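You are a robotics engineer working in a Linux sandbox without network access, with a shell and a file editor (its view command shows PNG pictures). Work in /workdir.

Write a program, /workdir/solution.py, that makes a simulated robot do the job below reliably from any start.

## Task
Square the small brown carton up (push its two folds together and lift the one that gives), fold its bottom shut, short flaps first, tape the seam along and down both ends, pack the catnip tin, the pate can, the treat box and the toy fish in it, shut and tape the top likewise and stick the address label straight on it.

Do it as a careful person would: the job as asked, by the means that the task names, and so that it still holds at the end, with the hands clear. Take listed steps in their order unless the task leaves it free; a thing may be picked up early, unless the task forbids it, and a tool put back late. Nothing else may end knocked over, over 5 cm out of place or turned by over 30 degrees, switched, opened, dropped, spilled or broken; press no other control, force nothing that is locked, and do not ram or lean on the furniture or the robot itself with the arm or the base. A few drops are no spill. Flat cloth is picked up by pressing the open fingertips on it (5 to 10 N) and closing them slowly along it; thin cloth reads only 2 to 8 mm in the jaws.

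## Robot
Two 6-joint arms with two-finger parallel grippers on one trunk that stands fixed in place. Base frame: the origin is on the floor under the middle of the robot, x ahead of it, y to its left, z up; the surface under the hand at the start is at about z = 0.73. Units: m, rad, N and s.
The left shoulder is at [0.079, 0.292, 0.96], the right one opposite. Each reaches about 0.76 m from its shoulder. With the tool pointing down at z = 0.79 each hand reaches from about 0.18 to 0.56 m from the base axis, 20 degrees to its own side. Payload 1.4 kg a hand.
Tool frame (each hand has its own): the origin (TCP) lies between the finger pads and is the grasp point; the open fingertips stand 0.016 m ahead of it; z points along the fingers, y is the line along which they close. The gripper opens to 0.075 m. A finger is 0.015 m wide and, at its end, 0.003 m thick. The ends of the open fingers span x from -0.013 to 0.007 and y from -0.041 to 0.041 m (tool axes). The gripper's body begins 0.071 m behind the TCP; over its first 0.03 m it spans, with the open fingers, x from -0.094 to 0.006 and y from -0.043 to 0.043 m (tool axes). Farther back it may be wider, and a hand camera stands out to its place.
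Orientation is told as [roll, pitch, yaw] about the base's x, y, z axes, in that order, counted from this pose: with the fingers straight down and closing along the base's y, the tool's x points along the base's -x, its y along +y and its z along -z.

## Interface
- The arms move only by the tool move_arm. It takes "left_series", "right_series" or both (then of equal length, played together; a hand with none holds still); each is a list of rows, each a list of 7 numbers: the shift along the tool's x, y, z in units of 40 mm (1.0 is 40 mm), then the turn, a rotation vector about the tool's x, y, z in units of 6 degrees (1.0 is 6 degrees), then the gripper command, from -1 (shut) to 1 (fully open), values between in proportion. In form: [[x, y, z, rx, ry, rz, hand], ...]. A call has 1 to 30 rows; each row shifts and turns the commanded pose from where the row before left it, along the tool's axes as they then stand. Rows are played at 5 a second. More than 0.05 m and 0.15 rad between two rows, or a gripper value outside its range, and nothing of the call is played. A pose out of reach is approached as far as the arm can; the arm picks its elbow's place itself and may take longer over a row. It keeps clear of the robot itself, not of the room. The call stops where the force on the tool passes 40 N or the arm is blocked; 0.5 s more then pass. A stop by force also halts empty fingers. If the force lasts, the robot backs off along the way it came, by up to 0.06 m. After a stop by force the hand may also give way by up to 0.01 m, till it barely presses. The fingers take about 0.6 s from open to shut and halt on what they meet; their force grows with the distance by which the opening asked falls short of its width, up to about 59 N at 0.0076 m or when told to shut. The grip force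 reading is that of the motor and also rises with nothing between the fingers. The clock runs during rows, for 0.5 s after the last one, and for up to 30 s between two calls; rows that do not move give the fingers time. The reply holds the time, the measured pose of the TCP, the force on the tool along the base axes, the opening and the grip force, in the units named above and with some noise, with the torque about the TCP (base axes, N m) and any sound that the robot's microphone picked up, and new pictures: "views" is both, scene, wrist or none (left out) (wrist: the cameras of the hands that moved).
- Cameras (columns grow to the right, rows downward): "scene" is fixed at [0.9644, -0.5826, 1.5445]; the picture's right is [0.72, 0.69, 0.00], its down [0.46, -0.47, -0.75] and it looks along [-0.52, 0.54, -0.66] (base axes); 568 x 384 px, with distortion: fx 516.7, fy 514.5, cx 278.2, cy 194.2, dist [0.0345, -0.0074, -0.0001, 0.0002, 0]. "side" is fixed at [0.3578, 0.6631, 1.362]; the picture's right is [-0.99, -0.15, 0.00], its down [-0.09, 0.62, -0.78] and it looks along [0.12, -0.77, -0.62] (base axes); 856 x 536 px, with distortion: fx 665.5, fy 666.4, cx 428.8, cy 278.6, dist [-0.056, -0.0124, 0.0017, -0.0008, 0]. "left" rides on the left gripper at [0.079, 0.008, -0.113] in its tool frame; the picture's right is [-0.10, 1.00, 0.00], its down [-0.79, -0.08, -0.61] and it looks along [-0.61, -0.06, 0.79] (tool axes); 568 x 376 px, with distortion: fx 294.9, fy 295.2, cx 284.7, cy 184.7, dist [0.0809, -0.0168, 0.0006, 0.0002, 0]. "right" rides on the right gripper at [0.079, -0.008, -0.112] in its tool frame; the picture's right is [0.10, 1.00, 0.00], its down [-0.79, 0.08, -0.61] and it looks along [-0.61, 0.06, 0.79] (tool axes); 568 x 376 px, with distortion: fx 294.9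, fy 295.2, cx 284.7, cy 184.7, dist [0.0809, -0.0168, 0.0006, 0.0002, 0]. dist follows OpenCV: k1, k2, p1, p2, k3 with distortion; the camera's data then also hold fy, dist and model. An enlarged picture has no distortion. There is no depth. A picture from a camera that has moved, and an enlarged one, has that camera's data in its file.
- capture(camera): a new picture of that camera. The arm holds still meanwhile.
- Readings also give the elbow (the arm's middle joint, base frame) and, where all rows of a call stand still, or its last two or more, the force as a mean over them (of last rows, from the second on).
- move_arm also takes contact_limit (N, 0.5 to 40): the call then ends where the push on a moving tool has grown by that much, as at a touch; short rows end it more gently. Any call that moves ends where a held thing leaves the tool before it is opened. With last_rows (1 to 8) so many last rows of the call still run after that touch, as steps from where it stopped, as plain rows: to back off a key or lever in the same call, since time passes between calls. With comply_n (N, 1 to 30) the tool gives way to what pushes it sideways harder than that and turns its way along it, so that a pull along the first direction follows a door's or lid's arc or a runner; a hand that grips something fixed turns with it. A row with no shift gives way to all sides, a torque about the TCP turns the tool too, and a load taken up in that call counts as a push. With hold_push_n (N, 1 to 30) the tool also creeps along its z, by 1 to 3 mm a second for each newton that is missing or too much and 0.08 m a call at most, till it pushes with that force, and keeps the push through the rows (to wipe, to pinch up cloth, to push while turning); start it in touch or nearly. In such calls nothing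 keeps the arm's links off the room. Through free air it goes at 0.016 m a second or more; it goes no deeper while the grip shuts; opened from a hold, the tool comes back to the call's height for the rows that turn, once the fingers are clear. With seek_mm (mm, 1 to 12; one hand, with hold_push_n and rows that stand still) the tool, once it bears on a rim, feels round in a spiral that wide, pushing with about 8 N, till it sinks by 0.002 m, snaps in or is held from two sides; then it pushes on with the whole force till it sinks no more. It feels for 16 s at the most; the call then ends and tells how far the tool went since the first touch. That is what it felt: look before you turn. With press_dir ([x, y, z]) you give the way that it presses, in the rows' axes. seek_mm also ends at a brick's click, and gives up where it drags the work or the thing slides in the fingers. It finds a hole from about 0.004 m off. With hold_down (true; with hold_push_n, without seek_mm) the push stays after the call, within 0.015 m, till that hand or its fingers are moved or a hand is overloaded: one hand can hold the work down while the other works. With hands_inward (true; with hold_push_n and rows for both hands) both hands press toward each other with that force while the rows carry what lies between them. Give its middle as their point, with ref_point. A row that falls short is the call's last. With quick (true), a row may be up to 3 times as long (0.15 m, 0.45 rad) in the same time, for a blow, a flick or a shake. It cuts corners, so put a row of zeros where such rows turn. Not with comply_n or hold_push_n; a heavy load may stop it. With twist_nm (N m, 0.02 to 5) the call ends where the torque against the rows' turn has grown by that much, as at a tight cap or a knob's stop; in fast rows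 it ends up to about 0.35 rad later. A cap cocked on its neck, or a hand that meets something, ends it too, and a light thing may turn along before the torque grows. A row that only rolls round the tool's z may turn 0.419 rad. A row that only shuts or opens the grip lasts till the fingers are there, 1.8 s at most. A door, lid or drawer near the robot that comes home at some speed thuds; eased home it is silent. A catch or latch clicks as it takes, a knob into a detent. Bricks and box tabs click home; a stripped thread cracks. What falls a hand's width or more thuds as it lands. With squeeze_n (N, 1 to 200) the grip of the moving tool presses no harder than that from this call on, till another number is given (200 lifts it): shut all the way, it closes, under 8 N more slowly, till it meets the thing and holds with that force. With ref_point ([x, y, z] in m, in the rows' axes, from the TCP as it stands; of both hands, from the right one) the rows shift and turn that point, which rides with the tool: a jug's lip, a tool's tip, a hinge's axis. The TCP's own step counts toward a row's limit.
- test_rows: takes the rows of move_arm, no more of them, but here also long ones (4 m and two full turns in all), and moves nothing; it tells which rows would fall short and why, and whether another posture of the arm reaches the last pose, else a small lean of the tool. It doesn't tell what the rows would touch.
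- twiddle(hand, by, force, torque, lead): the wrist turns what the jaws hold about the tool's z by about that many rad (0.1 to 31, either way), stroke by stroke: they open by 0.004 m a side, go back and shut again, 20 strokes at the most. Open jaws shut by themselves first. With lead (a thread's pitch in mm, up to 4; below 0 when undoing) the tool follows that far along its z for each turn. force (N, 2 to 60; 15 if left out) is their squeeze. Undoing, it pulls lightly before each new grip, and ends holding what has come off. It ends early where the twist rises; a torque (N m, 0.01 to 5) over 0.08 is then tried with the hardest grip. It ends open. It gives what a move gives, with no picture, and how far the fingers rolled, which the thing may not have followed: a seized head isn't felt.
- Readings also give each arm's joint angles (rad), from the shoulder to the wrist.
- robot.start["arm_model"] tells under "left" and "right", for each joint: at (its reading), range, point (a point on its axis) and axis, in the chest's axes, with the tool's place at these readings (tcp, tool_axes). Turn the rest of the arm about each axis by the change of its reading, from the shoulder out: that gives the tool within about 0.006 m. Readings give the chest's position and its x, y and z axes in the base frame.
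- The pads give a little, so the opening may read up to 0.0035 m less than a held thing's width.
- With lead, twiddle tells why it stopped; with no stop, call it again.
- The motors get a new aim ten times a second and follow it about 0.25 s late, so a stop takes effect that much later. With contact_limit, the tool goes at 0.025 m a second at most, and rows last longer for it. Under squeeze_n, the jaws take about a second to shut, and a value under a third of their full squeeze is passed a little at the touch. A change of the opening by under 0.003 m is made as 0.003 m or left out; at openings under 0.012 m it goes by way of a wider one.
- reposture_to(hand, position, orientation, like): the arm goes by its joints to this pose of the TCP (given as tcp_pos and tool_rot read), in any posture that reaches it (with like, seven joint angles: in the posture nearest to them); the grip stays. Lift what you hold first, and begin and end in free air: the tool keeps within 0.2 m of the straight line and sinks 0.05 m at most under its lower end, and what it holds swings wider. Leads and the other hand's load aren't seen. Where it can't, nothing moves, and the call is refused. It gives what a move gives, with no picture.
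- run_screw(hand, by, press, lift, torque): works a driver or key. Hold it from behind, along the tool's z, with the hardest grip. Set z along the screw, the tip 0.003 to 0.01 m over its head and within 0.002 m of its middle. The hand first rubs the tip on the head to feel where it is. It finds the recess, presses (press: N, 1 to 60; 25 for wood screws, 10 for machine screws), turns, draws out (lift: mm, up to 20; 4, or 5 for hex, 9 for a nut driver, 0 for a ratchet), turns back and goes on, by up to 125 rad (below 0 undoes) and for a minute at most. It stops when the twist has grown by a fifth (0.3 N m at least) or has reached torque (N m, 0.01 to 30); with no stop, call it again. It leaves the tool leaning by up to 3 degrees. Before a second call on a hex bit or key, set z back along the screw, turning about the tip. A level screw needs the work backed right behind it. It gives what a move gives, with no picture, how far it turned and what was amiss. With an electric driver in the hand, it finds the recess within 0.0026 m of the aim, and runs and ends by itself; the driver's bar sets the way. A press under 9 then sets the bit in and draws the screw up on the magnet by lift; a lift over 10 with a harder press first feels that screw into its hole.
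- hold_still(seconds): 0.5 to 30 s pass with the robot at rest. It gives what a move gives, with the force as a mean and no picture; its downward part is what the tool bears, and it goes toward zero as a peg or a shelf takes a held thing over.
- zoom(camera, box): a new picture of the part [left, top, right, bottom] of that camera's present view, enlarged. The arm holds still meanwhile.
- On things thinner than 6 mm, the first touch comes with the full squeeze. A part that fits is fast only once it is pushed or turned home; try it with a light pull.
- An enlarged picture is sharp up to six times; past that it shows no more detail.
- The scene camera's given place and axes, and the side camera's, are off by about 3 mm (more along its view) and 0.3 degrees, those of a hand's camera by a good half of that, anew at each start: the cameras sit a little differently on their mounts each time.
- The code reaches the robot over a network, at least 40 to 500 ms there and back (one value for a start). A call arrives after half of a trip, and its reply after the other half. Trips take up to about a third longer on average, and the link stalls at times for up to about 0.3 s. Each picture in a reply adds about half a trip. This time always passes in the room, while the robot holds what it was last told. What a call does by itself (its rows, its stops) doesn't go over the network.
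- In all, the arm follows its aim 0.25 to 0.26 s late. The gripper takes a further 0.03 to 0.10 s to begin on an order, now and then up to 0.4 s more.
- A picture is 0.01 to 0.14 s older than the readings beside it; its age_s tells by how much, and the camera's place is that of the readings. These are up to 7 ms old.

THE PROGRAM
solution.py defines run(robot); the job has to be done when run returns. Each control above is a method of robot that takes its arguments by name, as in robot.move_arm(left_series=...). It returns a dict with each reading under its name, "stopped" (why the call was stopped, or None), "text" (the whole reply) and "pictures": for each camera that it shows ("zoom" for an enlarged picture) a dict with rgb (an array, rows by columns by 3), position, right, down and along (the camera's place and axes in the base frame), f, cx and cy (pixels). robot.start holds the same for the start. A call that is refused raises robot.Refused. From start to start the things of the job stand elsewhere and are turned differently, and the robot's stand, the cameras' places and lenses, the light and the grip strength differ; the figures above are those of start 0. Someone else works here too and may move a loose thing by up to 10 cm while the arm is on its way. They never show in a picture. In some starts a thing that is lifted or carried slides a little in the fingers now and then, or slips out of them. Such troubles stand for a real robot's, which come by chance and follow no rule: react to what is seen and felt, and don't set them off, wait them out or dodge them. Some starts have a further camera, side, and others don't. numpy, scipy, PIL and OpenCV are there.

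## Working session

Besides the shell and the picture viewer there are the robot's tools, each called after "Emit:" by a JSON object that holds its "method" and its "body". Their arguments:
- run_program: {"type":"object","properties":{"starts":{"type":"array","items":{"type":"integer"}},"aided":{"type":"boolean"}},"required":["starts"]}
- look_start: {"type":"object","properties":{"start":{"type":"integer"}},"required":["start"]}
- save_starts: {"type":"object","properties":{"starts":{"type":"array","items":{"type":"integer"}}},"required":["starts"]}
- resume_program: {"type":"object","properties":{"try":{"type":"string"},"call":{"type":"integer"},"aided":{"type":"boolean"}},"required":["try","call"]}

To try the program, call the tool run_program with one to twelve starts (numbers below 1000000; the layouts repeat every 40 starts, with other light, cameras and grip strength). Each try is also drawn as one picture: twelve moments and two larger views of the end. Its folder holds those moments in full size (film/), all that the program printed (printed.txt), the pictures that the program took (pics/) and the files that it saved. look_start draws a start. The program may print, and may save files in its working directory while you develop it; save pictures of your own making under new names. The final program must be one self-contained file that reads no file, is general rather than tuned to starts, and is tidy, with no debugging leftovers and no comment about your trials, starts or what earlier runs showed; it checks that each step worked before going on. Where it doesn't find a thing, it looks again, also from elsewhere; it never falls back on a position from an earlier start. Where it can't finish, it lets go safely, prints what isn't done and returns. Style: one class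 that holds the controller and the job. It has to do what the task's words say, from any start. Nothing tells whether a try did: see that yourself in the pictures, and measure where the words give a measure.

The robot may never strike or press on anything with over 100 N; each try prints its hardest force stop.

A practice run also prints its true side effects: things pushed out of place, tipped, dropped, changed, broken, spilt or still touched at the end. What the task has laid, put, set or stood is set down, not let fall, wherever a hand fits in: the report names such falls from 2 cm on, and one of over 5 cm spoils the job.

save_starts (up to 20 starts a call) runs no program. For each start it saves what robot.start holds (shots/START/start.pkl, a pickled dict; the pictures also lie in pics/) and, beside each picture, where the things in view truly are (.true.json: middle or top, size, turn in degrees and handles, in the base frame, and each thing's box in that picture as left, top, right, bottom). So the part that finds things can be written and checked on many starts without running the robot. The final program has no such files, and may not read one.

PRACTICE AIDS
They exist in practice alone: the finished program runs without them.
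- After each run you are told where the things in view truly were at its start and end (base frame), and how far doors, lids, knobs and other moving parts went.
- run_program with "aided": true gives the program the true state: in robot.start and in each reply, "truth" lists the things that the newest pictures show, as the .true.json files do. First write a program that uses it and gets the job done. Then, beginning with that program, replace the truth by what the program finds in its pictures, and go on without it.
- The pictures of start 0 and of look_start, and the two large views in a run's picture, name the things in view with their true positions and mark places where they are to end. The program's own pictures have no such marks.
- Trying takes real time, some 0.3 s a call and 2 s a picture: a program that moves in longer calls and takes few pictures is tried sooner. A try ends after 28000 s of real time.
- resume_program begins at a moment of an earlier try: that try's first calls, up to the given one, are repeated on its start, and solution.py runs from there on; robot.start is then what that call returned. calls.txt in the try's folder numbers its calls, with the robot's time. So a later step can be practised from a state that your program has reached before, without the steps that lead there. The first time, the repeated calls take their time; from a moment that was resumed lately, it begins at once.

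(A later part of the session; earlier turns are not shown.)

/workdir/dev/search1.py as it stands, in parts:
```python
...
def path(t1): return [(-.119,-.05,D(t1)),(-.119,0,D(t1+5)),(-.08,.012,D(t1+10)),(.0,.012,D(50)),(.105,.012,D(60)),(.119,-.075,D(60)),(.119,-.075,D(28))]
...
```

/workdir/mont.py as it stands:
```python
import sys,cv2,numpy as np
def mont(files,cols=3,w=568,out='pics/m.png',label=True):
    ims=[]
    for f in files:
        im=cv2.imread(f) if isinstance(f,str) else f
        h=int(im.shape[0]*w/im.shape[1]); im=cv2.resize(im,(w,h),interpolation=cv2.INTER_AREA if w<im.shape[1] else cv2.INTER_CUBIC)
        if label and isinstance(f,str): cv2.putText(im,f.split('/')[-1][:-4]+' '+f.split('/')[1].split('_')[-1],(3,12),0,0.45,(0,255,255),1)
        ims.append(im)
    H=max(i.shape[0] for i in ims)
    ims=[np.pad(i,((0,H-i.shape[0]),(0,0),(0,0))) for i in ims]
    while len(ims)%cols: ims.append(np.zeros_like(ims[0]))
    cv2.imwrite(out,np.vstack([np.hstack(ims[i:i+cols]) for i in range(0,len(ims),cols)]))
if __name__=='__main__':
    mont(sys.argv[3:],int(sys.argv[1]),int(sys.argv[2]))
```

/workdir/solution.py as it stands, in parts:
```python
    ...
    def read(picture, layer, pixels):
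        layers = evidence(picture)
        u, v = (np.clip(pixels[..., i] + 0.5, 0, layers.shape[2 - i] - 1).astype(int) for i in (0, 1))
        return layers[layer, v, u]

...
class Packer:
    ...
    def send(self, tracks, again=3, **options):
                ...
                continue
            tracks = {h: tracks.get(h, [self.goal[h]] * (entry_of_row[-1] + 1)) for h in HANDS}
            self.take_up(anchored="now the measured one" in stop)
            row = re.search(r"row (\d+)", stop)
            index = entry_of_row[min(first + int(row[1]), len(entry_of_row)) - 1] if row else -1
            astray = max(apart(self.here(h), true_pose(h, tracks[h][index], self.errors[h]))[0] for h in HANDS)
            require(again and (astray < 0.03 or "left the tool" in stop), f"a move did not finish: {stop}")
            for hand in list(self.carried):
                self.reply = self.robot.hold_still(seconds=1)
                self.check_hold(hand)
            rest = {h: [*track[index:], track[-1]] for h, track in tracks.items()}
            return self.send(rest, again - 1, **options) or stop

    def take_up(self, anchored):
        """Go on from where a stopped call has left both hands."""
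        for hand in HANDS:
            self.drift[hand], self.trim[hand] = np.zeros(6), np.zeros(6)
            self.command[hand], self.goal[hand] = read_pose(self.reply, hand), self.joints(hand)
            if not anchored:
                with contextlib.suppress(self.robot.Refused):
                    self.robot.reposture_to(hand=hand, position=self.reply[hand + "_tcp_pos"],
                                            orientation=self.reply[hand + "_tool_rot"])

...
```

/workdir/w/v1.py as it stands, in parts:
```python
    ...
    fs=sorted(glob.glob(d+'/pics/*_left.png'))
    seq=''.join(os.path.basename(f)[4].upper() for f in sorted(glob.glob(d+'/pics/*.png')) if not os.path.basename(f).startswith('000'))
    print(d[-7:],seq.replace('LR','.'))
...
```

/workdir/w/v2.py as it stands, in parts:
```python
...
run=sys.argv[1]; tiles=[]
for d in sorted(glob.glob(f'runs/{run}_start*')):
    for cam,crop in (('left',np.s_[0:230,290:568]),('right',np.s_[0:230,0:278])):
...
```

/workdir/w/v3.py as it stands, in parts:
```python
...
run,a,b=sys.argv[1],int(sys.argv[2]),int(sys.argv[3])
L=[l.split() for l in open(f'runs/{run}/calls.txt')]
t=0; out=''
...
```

Emit:
{"method": "run_program", "body": {"starts": [134,136,137,138,139,140,142,143,144,145,147,148]}}

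```text
start 134: the program ran to its end; ended at 1721 s after 718 calls; force stops 0; side effects: none; picture: runs/084_start134/film.png
truly, at the start (base frame, m): catnip tin middle [0.268, -0.289, 0.75], turned -109.0 degrees; small brown carton inside top [0.398, 0.089, 0.81], turned -112.0 degrees; pate can middle [0.27, -0.375, 0.747], turned -157.0 degrees; treat box middle [0.349, -0.229, 0.748], turned -23.0 degrees; toy fish middle [0.414, -0.374, 0.743], turned 33.0 degrees; address label middle [0.552, -0.34, 0.807], turned -120.0 degrees; small brown carton back bottom flap middle [0.302, -0.034, 0.743], turned to 0.0 degrees (shut 90.0, open 0.0); small brown carton front bottom flap middle [0.357, 0.106, 0.734], turned to 0.0 degrees (shut 90.0, open 0.0); small brown carton left bottom flap middle [0.371, 0.132, 0.74], turned to 0.0 degrees (shut 90.0, open 0.0); small brown carton back wall middle [0.384, -0.067, 0.743], turned to 178.0 degrees (shut 90.0, open 0.0); small brown carton left wall middle [0.45, 0.101, 0.74], turned to 2.0 degrees (shut 90.0, open 0.0); small brown carton back top flap middle [0.467, -0.099, 0.743], turned to 0.0 degrees (shut 90.0, open 0.0); small brown carton right top flap middle [0.452, -0.126, 0.736], turned to -0.0 degrees (shut 90.0, open 0.0); small brown carton front top flap middle [0.522, 0.04, 0.734], turned to 0.0 degrees (shut 90.0, open 0.0); small brown carton left top flap middle [0.529, 0.07, 0.74], turned to 0.0 degrees (shut 90.0, open 0.0); red tape gun middle [0.4, 0.289, 0.761], turned 3.0 degrees
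truly, at the end (base frame, m): small brown carton middle [0.441, -0.018, 0.784], turned -155.0 degrees; catnip tin middle [0.442, 0.033, 0.756], turned -147.0 degrees; small brown carton inside top [0.408, 0.051, 0.74], turned -155.0 degrees; pate can middle [0.392, 0.002, 0.754], turned -26.0 degrees; treat box middle [0.401, 0.086, 0.754], turned -64.0 degrees; toy fish middle [0.333, 0.053, 0.75], turned 25.0 degrees; address label middle [0.417, 0.025, 0.837], turned -64.0 degrees
truly, parts that move: small brown carton back bottom flap turns from 90 (shut) to 0 (open) degrees: 0 at the start, -18 to 90.5 on the way, 90 at the end; small brown carton front bottom flap turns from 90 (shut) to 0 (open) degrees: 0 at the start, -5.7 to 90.6 on the way, 90 at the end; small brown carton left bottom flap turns from 90 (shut) to 0 (open) degrees: 0 at the start, 0 to 156.7 on the way, 89.7 at the end; small brown carton back wall turns from 90 (shut) to 0 (open) degrees: 178 at the start, 45 to 178 on the way, 90.7 at the end; small brown carton left wall turns from 90 (shut) to 0 (open) degrees: 2 at the start, 2 to 135 on the way, 89.3 at the end; small brown carton back top flap turns from 90 (shut) to 0 (open) degrees: 0 at the start, -60.8 to 90.5 on the way, 90.4 at the end; small brown carton right top flap turns from 90 (shut) to 0 (open) degrees: -0 at the start, -60.8 to 153.6 on the way, 92.7 at the end; small brown carton front top flap turns from 90 (shut) to 0 (open) degrees: 0 at the start, -59.7 to 90.5 on the way, 90.5 at the end
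The carton is packed, taped and labelled.

start 136: the program ran to its end; ended at 1846 s after 767 calls; force stops 0; side effects: none; picture: runs/084_start136/film.png
truly, at the start (base frame, m): small brown carton middle [0.437, 0.204, 0.734], turned -83.0 degrees; catnip tin middle [0.315, -0.108, 0.75], turned -179.0 degrees; small brown carton inside top [0.393, 0.199, 0.81], turned -83.0 degrees; pate can middle [0.387, -0.122, 0.747], turned -76.0 degrees; treat box middle [0.493, -0.12, 0.748], turned -170.0 degrees; toy fish middle [0.417, -0.216, 0.743], turned -131.0 degrees; address label middle [0.624, -0.155, 0.807], turned -126.0 degrees; small brown carton back bottom flap middle [0.367, 0.045, 0.743], turned to 0.0 degrees (shut 90.0, open 0.0); small brown carton front bottom flap middle [0.349, 0.194, 0.734], turned to 0.0 degrees (shut 90.0, open 0.0); small brown carton left bottom flap middle [0.349, 0.224, 0.74], turned to 0.0 degrees (shut 90.0, open 0.0); small brown carton back wall middle [0.455, 0.055, 0.743], turned to 178.0 degrees (shut 90.0, open 0.0); small brown carton left wall middle [0.434, 0.234, 0.74], turned to 2.0 degrees (shut 90.0, open 0.0); small brown carton back top flap middle [0.543, 0.066, 0.743], turned to 0.0 degrees (shut 90.0, open 0.0); small brown carton left top flap middle [0.518, 0.244, 0.74], turned to 0.0 degrees (shut 90.0, open 0.0); small brown carton front top flap middle [0.526, 0.215, 0.734], turned to 0.0 degrees (shut 90.0, open 0.0)
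truly, at the end (base frame, m): small brown carton middle [0.458, -0.012, 0.784], turned -155.0 degrees; catnip tin middle [0.464, 0.036, 0.757], turned 174.0 degrees; small brown carton inside top [0.426, 0.058, 0.74], turned -155.0 degrees; pate can middle [0.419, 0.01, 0.753], turned 77.0 degrees; treat box middle [0.416, 0.095, 0.754], turned 118.0 degrees; toy fish middle [0.351, 0.057, 0.75], turned -152.0 degrees; address label middle [0.434, 0.033, 0.837], turned -64.0 degrees
truly, parts that move: small brown carton back bottom flap turns from 90 (shut) to 0 (open) degrees: 0 at the start, -18 to 90.4 on the way, 90 at the end; small brown carton front bottom flap turns from 90 (shut) to 0 (open) degrees: 0 at the start, -3.7 to 90.5 on the way, 90 at the end; small brown carton left bottom flap turns from 90 (shut) to 0 (open) degrees: 0 at the start, 0 to 155.5 on the way, 89.7 at the end; small brown carton back wall turns from 90 (shut) to 0 (open) degrees: 178 at the start, 45 to 178 on the way, 92.1 at the end; small brown carton left wall turns from 90 (shut) to 0 (open) degrees: 2 at the start, 2 to 135 on the way, 87.9 at the end; small brown carton back top flap turns from 90 (shut) to 0 (open) degrees: 0 at the start, -61.4 to 90.5 on the way, 90.4 at the end; small brown carton left top flap turns from 90 (shut) to 0 (open) degrees: 0 at the start, -62.4 to 156.9 on the way, 94.6 at the end; small brown carton front top flap turns from 90 (shut) to 0 (open) degrees: 0 at the start, -60.1 to 90.5 on the way, 90.4 at the end
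The carton is packed, taped and labelled.

start 137: the program ran to its end; ended at 1619 s after 696 calls; force stops 0; side effects: none; picture: runs/084_start137/film.png
truly, at the start (base frame, m): small brown carton middle [0.372, 0.07, 0.734], turned -88.0 degrees; catnip tin middle [0.333, -0.26, 0.75], turned -99.0 degrees; small brown carton inside top [0.328, 0.068, 0.81], turned -88.0 degrees; pate can middle [0.324, -0.353, 0.747], turned -142.0 degrees; treat box middle [0.562, -0.168, 0.748], turned 37.0 degrees; toy fish middle [0.427, -0.259, 0.743], turned 65.0 degrees; address label middle [0.57, -0.303, 0.807], turned -109.0 degrees; small brown carton left bottom flap middle [0.287, 0.097, 0.74], turned to 0.0 degrees (shut 90.0, open 0.0); small brown carton left wall middle [0.372, 0.1, 0.74], turned to 2.0 degrees (shut 90.0, open 0.0); small brown carton front bottom flap middle [0.284, 0.067, 0.734], turned to 0.0 degrees (shut 90.0, open 0.0); small brown carton left top flap middle [0.456, 0.102, 0.74], turned to 0.0 degrees (shut 90.0, open 0.0); small brown carton front top flap middle [0.461, 0.072, 0.734], turned to 0.0 degrees (shut 90.0, open 0.0); small brown carton back bottom flap middle [0.288, -0.083, 0.743], turned to 0.0 degrees (shut 90.0, open 0.0); small brown carton back wall middle [0.376, -0.08, 0.743], turned to 178.0 degrees (shut 90.0, open 0.0); small brown carton right bottom flap middle [0.292, -0.113, 0.736], turned to -0.0 degrees (shut 90.0, open 0.0); small brown carton right wall middle [0.377, -0.111, 0.736], turned to 2.0 degrees (shut 90.0, open 0.0)
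truly, at the end (base frame, m): small brown carton middle [0.449, -0.009, 0.784], turned -148.0 degrees; small brown carton inside top [0.409, 0.056, 0.74], turned -148.0 degrees; pate can middle [0.401, 0.013, 0.754], turned 14.0 degrees; treat box middle [0.402, 0.094, 0.754], turned 123.0 degrees; toy fish middle [0.341, 0.051, 0.75], turned -147.0 degrees; address label middle [0.42, 0.029, 0.837], turned -58.0 degrees
truly, parts that move: small brown carton left bottom flap turns from 90 (shut) to 0 (open) degrees: 0 at the start, -0.4 to 151.5 on the way, 89.7 at the end; small brown carton left wall turns from 90 (shut) to 0 (open) degrees: 2 at the start, 2 to 134.1 on the way, 88.2 at the end; small brown carton front bottom flap turns from 90 (shut) to 0 (open) degrees: 0 at the start, -4.6 to 90.4 on the way, 90 at the end; small brown carton left top flap turns from 90 (shut) to 0 (open) degrees: 0 at the start, -61.8 to 152.7 on the way, 92.1 at the end; small brown carton front top flap turns from 90 (shut) to 0 (open) degrees: 0 at the start, -59.9 to 90.4 on the way, 90.3 at the end; small brown carton back bottom flap turns from 90 (shut) to 0 (open) degrees: 0 at the start, -14.6 to 90.4 on the way, 90 at the end; small brown carton back wall turns from 90 (shut) to 0 (open) degrees: 178 at the start, 45.9 to 178 on the way, 91.8 at the end; small brown carton right bottom flap turns from 90 (shut) to 0 (open) degrees: -0 at the start, -0 to 155.3 on the way, 89.7 at the end
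The carton is packed, taped and labelled.

start 138: the program ran to its end; ended at 1732 s after 731 calls; force stops 0; side effects: none; picture: runs/084_start138/film.png
truly, at the start (base frame, m): small brown carton middle [0.515, 0.071, 0.734], turned -121.0 degrees; catnip tin middle [0.269, -0.251, 0.75], turned -81.0 degrees; small brown carton inside top [0.477, 0.095, 0.81], turned -121.0 degrees; pate can middle [0.377, -0.385, 0.747], turned 113.0 degrees; treat box middle [0.419, -0.216, 0.748], turned -70.0 degrees; toy fish middle [0.597, -0.151, 0.743], turned 67.0 degrees; address label middle [0.518, -0.365, 0.807], turned -58.0 degrees; small brown carton back bottom flap middle [0.361, -0.01, 0.743], turned to 0.0 degrees (shut 90.0, open 0.0); small brown carton right bottom flap middle [0.348, -0.038, 0.736], turned to -0.0 degrees (shut 90.0, open 0.0); small brown carton front bottom flap middle [0.439, 0.118, 0.734], turned to 0.0 degrees (shut 90.0, open 0.0); small brown carton left bottom flap middle [0.458, 0.141, 0.74], turned to 0.0 degrees (shut 90.0, open 0.0); small brown carton back wall middle [0.437, -0.057, 0.743], turned to 178.0 degrees (shut 90.0, open 0.0); small brown carton right wall middle [0.421, -0.082, 0.736], turned to 2.0 degrees (shut 90.0, open 0.0); small brown carton left wall middle [0.53, 0.097, 0.74], turned to 2.0 degrees (shut 90.0, open 0.0); red tape gun middle [0.414, 0.295, 0.761], turned 6.0 degrees; small brown carton back top flap middle [0.512, -0.103, 0.743], turned to 0.0 degrees (shut 90.0, open 0.0)
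truly, at the end (base frame, m): small brown carton middle [0.445, -0.018, 0.784], turned -155.0 degrees; catnip tin middle [0.45, 0.031, 0.756], turned 32.0 degrees; small brown carton inside top [0.413, 0.052, 0.74], turned -155.0 degrees; pate can middle [0.403, 0.008, 0.754], turned -97.0 degrees; toy fish middle [0.337, 0.055, 0.75], turned 25.0 degrees; address label middle [0.421, 0.024, 0.837], turned -64.0 degrees
truly, parts that move: small brown carton back bottom flap turns from 90 (shut) to 0 (open) degrees: 0 at the start, -13.4 to 90.6 on the way, 90 at the end; small brown carton right bottom flap turns from 90 (shut) to 0 (open) degrees: -0 at the start, -0.1 to 157.8 on the way, 89.8 at the end; small brown carton front bottom flap turns from 90 (shut) to 0 (open) degrees: 0 at the start, -1.9 to 90.5 on the way, 90 at the end; small brown carton left bottom flap turns from 90 (shut) to 0 (open) degrees: 0 at the start, -0.9 to 156.3 on the way, 89.7 at the end; small brown carton back wall turns from 90 (shut) to 0 (open) degrees: 178 at the start, 45.2 to 178 on the way, 90.9 at the end; small brown carton right wall turns from 90 (shut) to 0 (open) degrees: 2 at the start, 2 to 90.6 on the way, 89.1 at the end; small brown carton left wall turns from 90 (shut) to 0 (open) degrees: 2 at the start, 2 to 134.8 on the way, 89.1 at the end; small brown carton back top flap turns from 90 (shut) to 0 (open) degrees: 0 at the start, -61 to 90.5 on the way, 90.4 at the end
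The carton is packed, taped and labelled.

start 139: the program ran to its end; ended at 1692 s after 728 calls; force stops 0; side effects: none; picture: runs/084_start139/film.png
truly, at the start (base frame, m): small brown carton middle [0.41, 0.14, 0.734], turned -90.0 degrees; catnip tin middle [0.317, -0.217, 0.75], turned -81.0 degrees; small brown carton inside top [0.365, 0.14, 0.81], turned -90.0 degrees; pate can middle [0.282, -0.295, 0.747], turned -84.0 degrees; treat box middle [0.436, -0.187, 0.748], turned 42.0 degrees; toy fish middle [0.593, -0.144, 0.743], turned -6.0 degrees; address label middle [0.54, -0.24, 0.807], turned -90.0 degrees; small brown carton front bottom flap middle [0.321, 0.14, 0.734], turned to 0.0 degrees (shut 90.0, open 0.0); small brown carton left bottom flap middle [0.325, 0.17, 0.74], turned to 0.0 degrees (shut 90.0, open 0.0); small brown carton back bottom flap middle [0.321, -0.01, 0.743], turned to 0.0 degrees (shut 90.0, open 0.0); small brown carton left wall middle [0.41, 0.17, 0.74], turned to 2.0 degrees (shut 90.0, open 0.0); small brown carton back wall middle [0.41, -0.01, 0.743], turned to 178.0 degrees (shut 90.0, open 0.0); small brown carton right bottom flap middle [0.325, -0.04, 0.736], turned to -0.0 degrees (shut 90.0, open 0.0); small brown carton right wall middle [0.41, -0.04, 0.736], turned to 2.0 degrees (shut 90.0, open 0.0); small brown carton left top flap middle [0.495, 0.17, 0.74], turned to 0.0 degrees (shut 90.0, open 0.0); small brown carton front top flap middle [0.499, 0.14, 0.734], turned to 0.0 degrees (shut 90.0, open 0.0)
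truly, at the end (base frame, m): small brown carton middle [0.444, -0.017, 0.784], turned -155.0 degrees; catnip tin middle [0.449, 0.034, 0.757], turned -114.0 degrees; small brown carton inside top [0.412, 0.053, 0.74], turned -155.0 degrees; pate can middle [0.402, 0.012, 0.753], turned 82.0 degrees; treat box middle [0.407, 0.088, 0.754], turned 113.0 degrees; toy fish middle [0.338, 0.058, 0.75], turned 25.0 degrees; address label middle [0.421, 0.026, 0.837], turned -65.0 degrees
truly, parts that move: small brown carton front bottom flap turns from 90 (shut) to 0 (open) degrees: 0 at the start, -1.5 to 90.5 on the way, 90 at the end; small brown carton left bottom flap turns from 90 (shut) to 0 (open) degrees: 0 at the start, -1.7 to 155.5 on the way, 89.7 at the end; small brown carton back bottom flap turns from 90 (shut) to 0 (open) degrees: 0 at the start, -15.2 to 90.5 on the way, 90 at the end; small brown carton left wall turns from 90 (shut) to 0 (open) degrees: 2 at the start, 2 to 135 on the way, 88.7 at the end; small brown carton back wall turns from 90 (shut) to 0 (open) degrees: 178 at the start, 45 to 178 on the way, 91.3 at the end; small brown carton right bottom flap turns from 90 (shut) to 0 (open) degrees: -0 at the start, -0 to 155.7 on the way, 89.7 at the end; small brown carton right wall turns from 90 (shut) to 0 (open) degrees: 2 at the start, 2 to 135 on the way, 88.7 at the end; small brown carton left top flap turns from 90 (shut) to 0 (open) degrees: 0 at the start, -62.1 to 153.7 on the way, 92.7 at the end
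The carton is packed, taped and labelled.

start 140: the program ran to its end; ended at 1864 s after 708 calls; force stops 0; side effects: none; picture: runs/084_start140/film.png
truly, at the start (base frame, m): catnip tin middle [0.26, -0.151, 0.75], turned -131.0 degrees; small brown carton inside top [0.258, 0.176, 0.81], turned -80.0 degrees; pate can middle [0.26, -0.269, 0.747], turned 75.0 degrees; treat box middle [0.569, -0.071, 0.748], turned 145.0 degrees; toy fish middle [0.351, -0.153, 0.743], turned -139.0 degrees; address label middle [0.513, -0.205, 0.807], turned -112.0 degrees; small brown carton left wall middle [0.296, 0.213, 0.74], turned to 2.0 degrees (shut 90.0, open 0.0); small brown carton left top flap middle [0.38, 0.228, 0.74], turned to 0.0 degrees (shut 90.0, open 0.0); small brown carton front top flap middle [0.389, 0.199, 0.734], turned to 0.0 degrees (shut 90.0, open 0.0); small brown carton right bottom flap middle [0.249, -0.008, 0.736], turned to -0.0 degrees (shut 90.0, open 0.0); small brown carton right wall middle [0.333, 0.006, 0.736], turned to 2.0 degrees (shut 90.0, open 0.0); small brown carton left bottom flap middle [0.213, 0.199, 0.74], turned to 0.0 degrees (shut 90.0, open 0.0); small brown carton back bottom flap middle [0.24, 0.021, 0.743], turned to 0.0 degrees (shut 90.0, open 0.0); small brown carton back wall middle [0.327, 0.036, 0.743], turned to 178.0 degrees (shut 90.0, open 0.0); small brown carton front bottom flap middle [0.214, 0.168, 0.734], turned to 0.0 degrees (shut 90.0, open 0.0); small brown carton right top flap middle [0.416, 0.021, 0.736], turned to -0.0 degrees (shut 90.0, open 0.0)
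truly, at the end (base frame, m): small brown carton middle [0.439, -0.018, 0.784], turned -156.0 degrees; catnip tin middle [0.443, 0.035, 0.756], turned -169.0 degrees; small brown carton inside top [0.408, 0.052, 0.74], turned -156.0 degrees; pate can middle [0.397, 0.01, 0.754], turned -117.0 degrees; treat box middle [0.408, 0.09, 0.754], turned -66.0 degrees; toy fish middle [0.34, 0.06, 0.75], turned -156.0 degrees; address label middle [0.418, 0.021, 0.837], turned -65.0 degrees
truly, parts that move: small brown carton left wall turns from 90 (shut) to 0 (open) degrees: 2 at the start, 2 to 135 on the way, 90.2 at the end; small brown carton left top flap turns from 90 (shut) to 0 (open) degrees: 0 at the start, -61.7 to 153.1 on the way, 92.5 at the end; small brown carton front top flap turns from 90 (shut) to 0 (open) degrees: 0 at the start, -60.2 to 90.5 on the way, 90.5 at the end; small brown carton right bottom flap turns from 90 (shut) to 0 (open) degrees: -0 at the start, -0 to 156.5 on the way, 89.7 at the end; small brown carton right wall turns from 90 (shut) to 0 (open) degrees: 2 at the start, 2 to 135 on the way, 90.2 at the end; small brown carton left bottom flap turns from 90 (shut) to 0 (open) degrees: 0 at the start, 0 to 155.2 on the way, 89.7 at the end; small brown carton back bottom flap turns from 90 (shut) to 0 (open) degrees: 0 at the start, -17.3 to 90.6 on the way, 90 at the end; small brown carton back wall turns from 90 (shut) to 0 (open) degrees: 178 at the start, 45 to 178 on the way, 89.8 at the end
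The carton is packed, taped and labelled.

start 142: the program ran to its end; ended at 1792 s after 738 calls; force stops 0; side effects: none; picture: runs/084_start142/film.png
truly, at the start (base frame, m): small brown carton middle [0.367, 0.069, 0.734], turned -100.0 degrees; catnip tin middle [0.253, -0.225, 0.75], turned -23.0 degrees; small brown carton inside top [0.323, 0.077, 0.81], turned -100.0 degrees; pate can middle [0.333, -0.253, 0.747], turned -15.0 degrees; treat box middle [0.52, -0.175, 0.748], turned 89.0 degrees; toy fish middle [0.433, -0.327, 0.743], turned 84.0 degrees; address label middle [0.528, -0.309, 0.807], turned -77.0 degrees; small brown carton left bottom flap middle [0.288, 0.113, 0.74], turned to 0.0 degrees (shut 90.0, open 0.0); small brown carton front bottom flap middle [0.279, 0.084, 0.734], turned to 0.0 degrees (shut 90.0, open 0.0); small brown carton left wall middle [0.372, 0.099, 0.74], turned to 2.0 degrees (shut 90.0, open 0.0); small brown carton back bottom flap middle [0.254, -0.064, 0.743], turned to 0.0 degrees (shut 90.0, open 0.0); small brown carton back wall middle [0.342, -0.079, 0.743], turned to 178.0 degrees (shut 90.0, open 0.0); small brown carton right bottom flap middle [0.253, -0.094, 0.736], turned to -0.0 degrees (shut 90.0, open 0.0); small brown carton left top flap middle [0.456, 0.085, 0.74], turned to 0.0 degrees (shut 90.0, open 0.0); small brown carton front top flap middle [0.455, 0.054, 0.734], turned to 0.0 degrees (shut 90.0, open 0.0); small brown carton right wall middle [0.337, -0.109, 0.736], turned to 2.0 degrees (shut 90.0, open 0.0)
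truly, at the end (base frame, m): small brown carton middle [0.443, -0.017, 0.784], turned -156.0 degrees; small brown carton inside top [0.412, 0.053, 0.74], turned -156.0 degrees; treat box middle [0.413, 0.093, 0.754], turned 113.0 degrees; address label middle [0.418, 0.025, 0.837], turned -66.0 degrees
truly, parts that move: small brown carton left bottom flap turns from 90 (shut) to 0 (open) degrees: 0 at the start, 0 to 154.6 on the way, 89.7 at the end; small brown carton front bottom flap turns from 90 (shut) to 0 (open) degrees: 0 at the start, -1.9 to 90.5 on the way, 90 at the end; small brown carton left wall turns from 90 (shut) to 0 (open) degrees: 2 at the start, 2 to 135 on the way, 89.1 at the end; small brown carton back bottom flap turns from 90 (shut) to 0 (open) degrees: 0 at the start, -16.4 to 90.5 on the way, 90 at the end; small brown carton back wall turns from 90 (shut) to 0 (open) degrees: 178 at the start, 45 to 178 on the way, 90.9 at the end; small brown carton right bottom flap turns from 90 (shut) to 0 (open) degrees: -0 at the start, -0 to 156.2 on the way, 89.7 at the end; small brown carton left top flap turns from 90 (shut) to 0 (open) degrees: 0 at the start, -62 to 155.2 on the way, 93.7 at the end; small brown carton front top flap turns from 90 (shut) to 0 (open) degrees: 0 at the start, -60 to 90.5 on the way, 90.5 at the end
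The carton is packed, taped and labelled.

start 143: the program ran to its end; ended at 1720 s after 700 calls; force stops 0; side effects: none; picture: runs/084_start143/film.png
truly, at the start (base frame, m): small brown carton middle [0.501, 0.18, 0.734], turned -63.0 degrees; catnip tin middle [0.35, 0.05, 0.75], turned -79.0 degrees; small brown carton inside top [0.461, 0.16, 0.81], turned -63.0 degrees; pate can middle [0.381, -0.216, 0.747], turned -62.0 degrees; treat box middle [0.457, -0.108, 0.748], turned -112.0 degrees; toy fish middle [0.482, -0.222, 0.743], turned -15.0 degrees; address label middle [0.622, -0.145, 0.807], turned -63.0 degrees; small brown carton left bottom flap middle [0.411, 0.168, 0.74], turned to 0.0 degrees (shut 90.0, open 0.0); small brown carton front bottom flap middle [0.422, 0.14, 0.734], turned to 0.0 degrees (shut 90.0, open 0.0); small brown carton left wall middle [0.487, 0.207, 0.74], turned to 2.0 degrees (shut 90.0, open 0.0); small brown carton back bottom flap middle [0.489, 0.006, 0.743], turned to 0.0 degrees (shut 90.0, open 0.0); small brown carton right bottom flap middle [0.507, -0.019, 0.736], turned to -0.0 degrees (shut 90.0, open 0.0); small brown carton back wall middle [0.569, 0.046, 0.743], turned to 178.0 degrees (shut 90.0, open 0.0); small brown carton left top flap middle [0.563, 0.245, 0.74], turned to 0.0 degrees (shut 90.0, open 0.0); small brown carton front top flap middle [0.58, 0.22, 0.734], turned to 0.0 degrees (shut 90.0, open 0.0); label feeder middle [0.645, -0.133, 0.769], turned -63.0 degrees
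truly, at the end (base frame, m): small brown carton middle [0.451, -0.017, 0.784], turned -156.0 degrees; catnip tin middle [0.457, 0.032, 0.757], turned -94.0 degrees; small brown carton inside top [0.419, 0.053, 0.74], turned -156.0 degrees; pate can middle [0.41, 0.011, 0.753], turned 106.0 degrees; treat box middle [0.417, 0.091, 0.754], turned 112.0 degrees; toy fish middle [0.345, 0.058, 0.75], turned 25.0 degrees; address label middle [0.435, 0.022, 0.837], turned -68.0 degrees
truly, parts that move: small brown carton left bottom flap turns from 90 (shut) to 0 (open) degrees: 0 at the start, 0 to 155.7 on the way, 89.7 at the end; small brown carton front bottom flap turns from 90 (shut) to 0 (open) degrees: 0 at the start, -3.9 to 90.6 on the way, 90 at the end; small brown carton left wall turns from 90 (shut) to 0 (open) degrees: 2 at the start, 2 to 135 on the way, 89.5 at the end; small brown carton back bottom flap turns from 90 (shut) to 0 (open) degrees: 0 at the start, -16 to 90.6 on the way, 90 at the end; small brown carton right bottom flap turns from 90 (shut) to 0 (open) degrees: -0 at the start, -0 to 157.4 on the way, 89.7 at the end; small brown carton back wall turns from 90 (shut) to 0 (open) degrees: 178 at the start, 45 to 178 on the way, 90.5 at the end; small brown carton left top flap turns from 90 (shut) to 0 (open) degrees: 0 at the start, -62.2 to 157.8 on the way, 95.3 at the end; small brown carton front top flap turns from 90 (shut) to 0 (open) degrees: 0 at the start, -59.9 to 90.7 on the way, 90.6 at the end
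The carton is packed, taped and labelled.

start 144: the program ran to its end; ended at 1764 s after 751 calls; force stops 0; side effects: none; picture: runs/084_start144/film.png
truly, at the start (base frame, m): small brown carton middle [0.58, 0.248, 0.734], turned -97.0 degrees; catnip tin middle [0.348, 0.087, 0.75], turned 180.0 degrees; small brown carton inside top [0.536, 0.254, 0.81], turned -97.0 degrees; pate can middle [0.342, -0.122, 0.747], turned 71.0 degrees; treat box middle [0.462, -0.073, 0.748], turned -162.0 degrees; toy fish middle [0.411, -0.203, 0.743], turned -11.0 degrees; address label middle [0.542, -0.2, 0.807], turned -90.0 degrees; small brown carton back bottom flap middle [0.474, 0.11, 0.743], turned to 0.0 degrees (shut 90.0, open 0.0); small brown carton right bottom flap middle [0.475, 0.08, 0.736], turned to -0.0 degrees (shut 90.0, open 0.0); small brown carton front bottom flap middle [0.492, 0.259, 0.734], turned to 0.0 degrees (shut 90.0, open 0.0); small brown carton left bottom flap middle [0.499, 0.288, 0.74], turned to 0.0 degrees (shut 90.0, open 0.0); label feeder middle [0.568, -0.2, 0.769], turned -90.0 degrees; small brown carton back wall middle [0.563, 0.099, 0.743], turned to 178.0 degrees (shut 90.0, open 0.0); small brown carton right wall middle [0.559, 0.069, 0.736], turned to 2.0 degrees (shut 90.0, open 0.0); small brown carton left wall middle [0.584, 0.278, 0.74], turned to 2.0 degrees (shut 90.0, open 0.0); red tape gun middle [0.482, 0.46, 0.761], turned 0.0 degrees
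truly, at the end (base frame, m): small brown carton middle [0.435, -0.013, 0.784], turned -156.0 degrees; catnip tin middle [0.437, 0.037, 0.756], turned -179.0 degrees; small brown carton inside top [0.404, 0.057, 0.74], turned -156.0 degrees; pate can middle [0.389, 0.014, 0.754], turned -127.0 degrees; treat box middle [0.398, 0.096, 0.754], turned 119.0 degrees; toy fish middle [0.33, 0.063, 0.75], turned 24.0 degrees; address label middle [0.412, 0.027, 0.837], turned -64.0 degrees
truly, parts that move: small brown carton back bottom flap turns from 90 (shut) to 0 (open) degrees: 0 at the start, -14.4 to 90.5 on the way, 90 at the end; small brown carton right bottom flap turns from 90 (shut) to 0 (open) degrees: -0 at the start, -0 to 155.1 on the way, 89.7 at the end; small brown carton front bottom flap turns from 90 (shut) to 0 (open) degrees: 0 at the start, -4 to 90.5 on the way, 90 at the end; small brown carton left bottom flap turns from 90 (shut) to 0 (open) degrees: 0 at the start, -0.3 to 156.2 on the way, 89.7 at the end; small brown carton back wall turns from 90 (shut) to 0 (open) degrees: 178 at the start, 45 to 178 on the way, 91.1 at the end; small brown carton right wall turns from 90 (shut) to 0 (open) degrees: 2 at the start, 2 to 135 on the way, 88.9 at the end; small brown carton left wall turns from 90 (shut) to 0 (open) degrees: 2 at the start, 2 to 135 on the way, 88.9 at the end; small brown carton back top flap turns from 90 (shut) to 0 (open) degrees: 0 at the start, -61.2 to 90.5 on the way, 90.4 at the end
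The carton is packed, taped and labelled.

start 145: the program ran to its end; ended at 1710 s after 735 calls; force stops 0; side effects: none; picture: runs/084_start145/film.png
truly, at the start (base frame, m): small brown carton middle [0.461, 0.223, 0.734], turned -107.0 degrees; catnip tin middle [0.287, -0.068, 0.75], turned -157.0 degrees; small brown carton inside top [0.418, 0.236, 0.81], turned -107.0 degrees; pate can middle [0.273, -0.222, 0.747], turned -114.0 degrees; treat box middle [0.38, -0.064, 0.748], turned 37.0 degrees; toy fish middle [0.362, -0.202, 0.743], turned 63.0 degrees; address label middle [0.484, -0.166, 0.807], turned -84.0 degrees; small brown carton back bottom flap middle [0.333, 0.105, 0.743], turned to 0.0 degrees (shut 90.0, open 0.0); small brown carton right bottom flap middle [0.328, 0.075, 0.736], turned to -0.0 degrees (shut 90.0, open 0.0); small brown carton front bottom flap middle [0.376, 0.249, 0.734], turned to 0.0 degrees (shut 90.0, open 0.0); small brown carton left bottom flap middle [0.388, 0.277, 0.74], turned to 0.0 degrees (shut 90.0, open 0.0); small brown carton back wall middle [0.418, 0.08, 0.743], turned to 178.0 degrees (shut 90.0, open 0.0); small brown carton right wall middle [0.409, 0.051, 0.736], turned to 2.0 degrees (shut 90.0, open 0.0); small brown carton left wall middle [0.469, 0.252, 0.74], turned to 2.0 degrees (shut 90.0, open 0.0); small brown carton back top flap middle [0.503, 0.054, 0.743], turned to 0.0 degrees (shut 90.0, open 0.0); small brown carton right top flap middle [0.491, 0.027, 0.736], turned to -0.0 degrees (shut 90.0, open 0.0)
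truly, at the end (base frame, m): small brown carton middle [0.445, 0.007, 0.784], turned -147.0 degrees; catnip tin middle [0.442, 0.058, 0.756], turned 178.0 degrees; small brown carton inside top [0.403, 0.072, 0.74], turned -147.0 degrees; pate can middle [0.399, 0.028, 0.754], turned 60.0 degrees; treat box middle [0.399, 0.109, 0.754], turned 123.0 degrees; toy fish middle [0.332, 0.068, 0.75], turned 33.0 degrees; address label middle [0.414, 0.045, 0.837], turned -57.0 degrees
truly, parts that move: small brown carton back bottom flap turns from 90 (shut) to 0 (open) degrees: 0 at the start, -17.4 to 90.5 on the way, 90 at the end; small brown carton right bottom flap turns from 90 (shut) to 0 (open) degrees: -0 at the start, -0 to 157.1 on the way, 89.7 at the end; small brown carton front bottom flap turns from 90 (shut) to 0 (open) degrees: 0 at the start, -0.1 to 90.6 on the way, 90 at the end; small brown carton left bottom flap turns from 90 (shut) to 0 (open) degrees: 0 at the start, 0 to 152.8 on the way, 89.7 at the end; small brown carton back wall turns from 90 (shut) to 0 (open) degrees: 178 at the start, 45 to 178 on the way, 89.5 at the end; small brown carton right wall turns from 90 (shut) to 0 (open) degrees: 2 at the start, 2 to 135 on the way, 90.5 at the end; small brown carton left wall turns from 90 (shut) to 0 (open) degrees: 2 at the start, 2 to 109.7 on the way, 90.5 at the end; small brown carton back top flap turns from 90 (shut) to 0 (open) degrees: 0 at the start, -61.1 to 90.5 on the way, 90.4 at the end
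The carton is packed, taped and labelled.

start 147: the program ran to its end; ended at 1844 s after 711 calls; force stops 0; side effects: none; picture: runs/084_start147/film.png
truly, at the start (base frame, m): small brown carton middle [0.46, 0.14, 0.734], turned -90.0 degrees; catnip tin middle [0.387, -0.289, 0.75], turned -159.0 degrees; small brown carton inside top [0.415, 0.14, 0.81], turned -90.0 degrees; pate can middle [0.307, -0.297, 0.747], turned 83.0 degrees; treat box middle [0.467, -0.187, 0.748], turned -76.0 degrees; toy fish middle [0.47, -0.3, 0.743], turned 172.0 degrees; address label middle [0.59, -0.24, 0.807], turned -90.0 degrees; small brown carton front bottom flap middle [0.371, 0.14, 0.734], turned to 0.0 degrees (shut 90.0, open 0.0); small brown carton left bottom flap middle [0.375, 0.17, 0.74], turned to 0.0 degrees (shut 90.0, open 0.0); small brown carton back bottom flap middle [0.371, -0.01, 0.743], turned to 0.0 degrees (shut 90.0, open 0.0); small brown carton left wall middle [0.46, 0.17, 0.74], turned to 2.0 degrees (shut 90.0, open 0.0); small brown carton right bottom flap middle [0.375, -0.04, 0.736], turned to -0.0 degrees (shut 90.0, open 0.0); small brown carton back wall middle [0.46, -0.01, 0.743], turned to 178.0 degrees (shut 90.0, open 0.0); small brown carton right wall middle [0.46, -0.04, 0.736], turned to 2.0 degrees (shut 90.0, open 0.0); small brown carton left top flap middle [0.545, 0.17, 0.74], turned to 0.0 degrees (shut 90.0, open 0.0); small brown carton front top flap middle [0.549, 0.14, 0.734], turned to 0.0 degrees (shut 90.0, open 0.0)
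truly, at the end (base frame, m): small brown carton middle [0.447, -0.015, 0.784], turned -157.0 degrees; catnip tin middle [0.454, 0.035, 0.757], turned 165.0 degrees; small brown carton inside top [0.417, 0.056, 0.74], turned -157.0 degrees; pate can middle [0.408, 0.012, 0.753], turned -116.0 degrees; treat box middle [0.413, 0.092, 0.754], turned 113.0 degrees; toy fish middle [0.343, 0.063, 0.75], turned -156.0 degrees; address label middle [0.425, 0.028, 0.837], turned -65.0 degrees
truly, parts that move: small brown carton front bottom flap turns from 90 (shut) to 0 (open) degrees: 0 at the start, -3 to 90.5 on the way, 90 at the end; small brown carton left bottom flap turns from 90 (shut) to 0 (open) degrees: 0 at the start, 0 to 155.4 on the way, 89.7 at the end; small brown carton back bottom flap turns from 90 (shut) to 0 (open) degrees: 0 at the start, -12.5 to 90.5 on the way, 90 at the end; small brown carton left wall turns from 90 (shut) to 0 (open) degrees: 2 at the start, 2 to 134.9 on the way, 89.4 at the end; small brown carton right bottom flap turns from 90 (shut) to 0 (open) degrees: -0 at the start, -0 to 152.7 on the way, 89.7 at the end; small brown carton back wall turns from 90 (shut) to 0 (open) degrees: 178 at the start, 45.1 to 178 on the way, 90.6 at the end; small brown carton right wall turns from 90 (shut) to 0 (open) degrees: 2 at the start, 2 to 91.9 on the way, 89.4 at the end; small brown carton left top flap turns from 90 (shut) to 0 (open) degrees: 0 at the start, -61.7 to 158.6 on the way, 95.8 at the end
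The carton is packed, taped and labelled.

start 148: the program ran to its end; ended at 1893 s after 821 calls; force stops 0; side effects: none; picture: runs/084_start148/film.png
truly, at the start (base frame, m): small brown carton middle [0.362, 0.166, 0.734], turned -77.0 degrees; catnip tin middle [0.385, -0.193, 0.75], turned -94.0 degrees; small brown carton inside top [0.318, 0.156, 0.81], turned -77.0 degrees; pate can middle [0.3, -0.277, 0.747], turned 163.0 degrees; treat box middle [0.51, -0.13, 0.748], turned 20.0 degrees; toy fish middle [0.484, -0.227, 0.743], turned -151.0 degrees; address label middle [0.62, -0.221, 0.807], turned -112.0 degrees; small brown carton left wall middle [0.355, 0.195, 0.74], turned to 2.0 degrees (shut 90.0, open 0.0); small brown carton left bottom flap middle [0.272, 0.176, 0.74], turned to 0.0 degrees (shut 90.0, open 0.0); small brown carton left top flap middle [0.438, 0.214, 0.74], turned to 0.0 degrees (shut 90.0, open 0.0); small brown carton front bottom flap middle [0.275, 0.146, 0.734], turned to 0.0 degrees (shut 90.0, open 0.0); small brown carton front top flap middle [0.448, 0.186, 0.734], turned to 0.0 degrees (shut 90.0, open 0.0); small brown carton back wall middle [0.395, 0.02, 0.743], turned to 178.0 degrees (shut 90.0, open 0.0); small brown carton back bottom flap middle [0.308, 0.0, 0.743], turned to 0.0 degrees (shut 90.0, open 0.0); small brown carton back top flap middle [0.482, 0.04, 0.743], turned to 0.0 degrees (shut 90.0, open 0.0); small brown carton right wall middle [0.402, -0.01, 0.736], turned to 2.0 degrees (shut 90.0, open 0.0)
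truly, at the end (base frame, m): small brown carton middle [0.437, -0.013, 0.784], turned -155.0 degrees; catnip tin middle [0.441, 0.038, 0.756], turned -132.0 degrees; pate can middle [0.394, 0.015, 0.754], turned -29.0 degrees; toy fish middle [0.332, 0.059, 0.75], turned -155.0 degrees; address label middle [0.413, 0.03, 0.837], turned -65.0 degrees
truly, parts that move: small brown carton left wall turns from 90 (shut) to 0 (open) degrees: 2 at the start, 2 to 135 on the way, 88.5 at the end; small brown carton left bottom flap turns from 90 (shut) to 0 (open) degrees: 0 at the start, 0 to 152.7 on the way, 89.7 at the end; small brown carton left top flap turns from 90 (shut) to 0 (open) degrees: 0 at the start, -61.6 to 154.6 on the way, 92.4 at the end; small brown carton front bottom flap turns from 90 (shut) to 0 (open) degrees: 0 at the start, -1.8 to 90.4 on the way, 90 at the end; small brown carton front top flap turns from 90 (shut) to 0 (open) degrees: 0 at the start, -60.2 to 90.4 on the way, 90.4 at the end; small brown carton back wall turns from 90 (shut) to 0 (open) degrees: 178 at the start, 45 to 178 on the way, 91.5 at the end; small brown carton back bottom flap turns from 90 (shut) to 0 (open) degrees: 0 at the start, -18 to 90.5 on the way, 90 at the end; small brown carton back top flap turns from 90 (shut) to 0 (open) degrees: 0 at the start, -61 to 90.4 on the way, 90.3 at the end
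The carton is packed, taped and labelled.
```

```bash
cd /workdir && cmp solution.py dev/final_084.py && echo "final in place"; cat > w/v4.py <<'E'
import sys,glob,os,cv2,numpy as np
sys.path.insert(0,'.')
from mont import mont
run=sys.argv[1]; A=[]; B=[]
def tile(f,crop,text):
    im=cv2.imread(f)[crop].copy(); cv2.putText(im,text,(3,im.shape[0]-6),0,0.45,(0,255,255),1); return im
for d in sorted(glob.glob(f'runs/{run}_start*')):
    fs=sorted((f for f in glob.glob(d+'/pics/*.png') if not os.path.basename(f).startswith('000')),key=lambda f:int(os.path.basename(f).split('_')[0]))
    seq=''.join(os.path.basename(f).split('_')[1][0].upper() for f in fs); n=d[-3:]
    print(n,seq.replace('LR','.'),'holds',open(d+'/calls.txt').read().count('hold_still'),'reposture',open(d+'/calls.txt').read().count('reposture'))
    i=seq.rindex('RRL'+'LR'*5)+3
    A.append(tile(fs[i],np.s_[0:230,290:568],n))
    B+= [tile(fs[-2],np.s_[0:230,290:568],n),tile(fs[-1],np.s_[0:230,0:278],n)]
mont(A+B,6,300)
E
python3 w/v4.py 084
```

```text
final in place
134 .............RRR......LL...L.......RL.RR..RL.RL.RL......L..LL.RR.. holds 10 reposture 2
136 .............RRRR.......LL...LLLL........RR.RL.RL.RL.RL......L..LL.RL.. holds 9 reposture 0
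137 .............RRRRR......LL...L.......RL.RL.RL.RL......L..LL.RL.. holds 9 reposture 0
138 .............RRR......LL...L.......RL.RL.R.RR.RL.RL......LLLL..LL.RL.. holds 10 reposture 0
139 .............RRRRRR......LL...L.......RL.RL.RL.RL......L..LL.RL.. holds 11 reposture 0
140 .............RRRR.......LL...L.......RL.RL.RL.RL......L..LL.RL.. holds 9 reposture 0
142 .............RRRRRR.......LL...L.......RL.RL.RL.RL......L..LL.RL.. holds 10 reposture 0
143 .............RRRRRR......LL...L.......RL.RL.RL.RL......L..LL.RL.. holds 9 reposture 0
144 .............R.RRR.......LL...LLLL.......RL.RL.RL.RL......LLLL..LL.RL.. holds 9 reposture 0
145 .............RRRR.......LL...L.......RL.RL.RL.RL......L..LL.RL.. holds 9 reposture 0
147 .............RRRR......LL...L.......RL.RL.RL.RR.RL......L..LL.RL.. holds 9 reposture 0
148 .............RRRR.....LL...L...LLLL.......R..RL.RL.RL.RL......L..LL.RL.. holds 10 reposture 0
```

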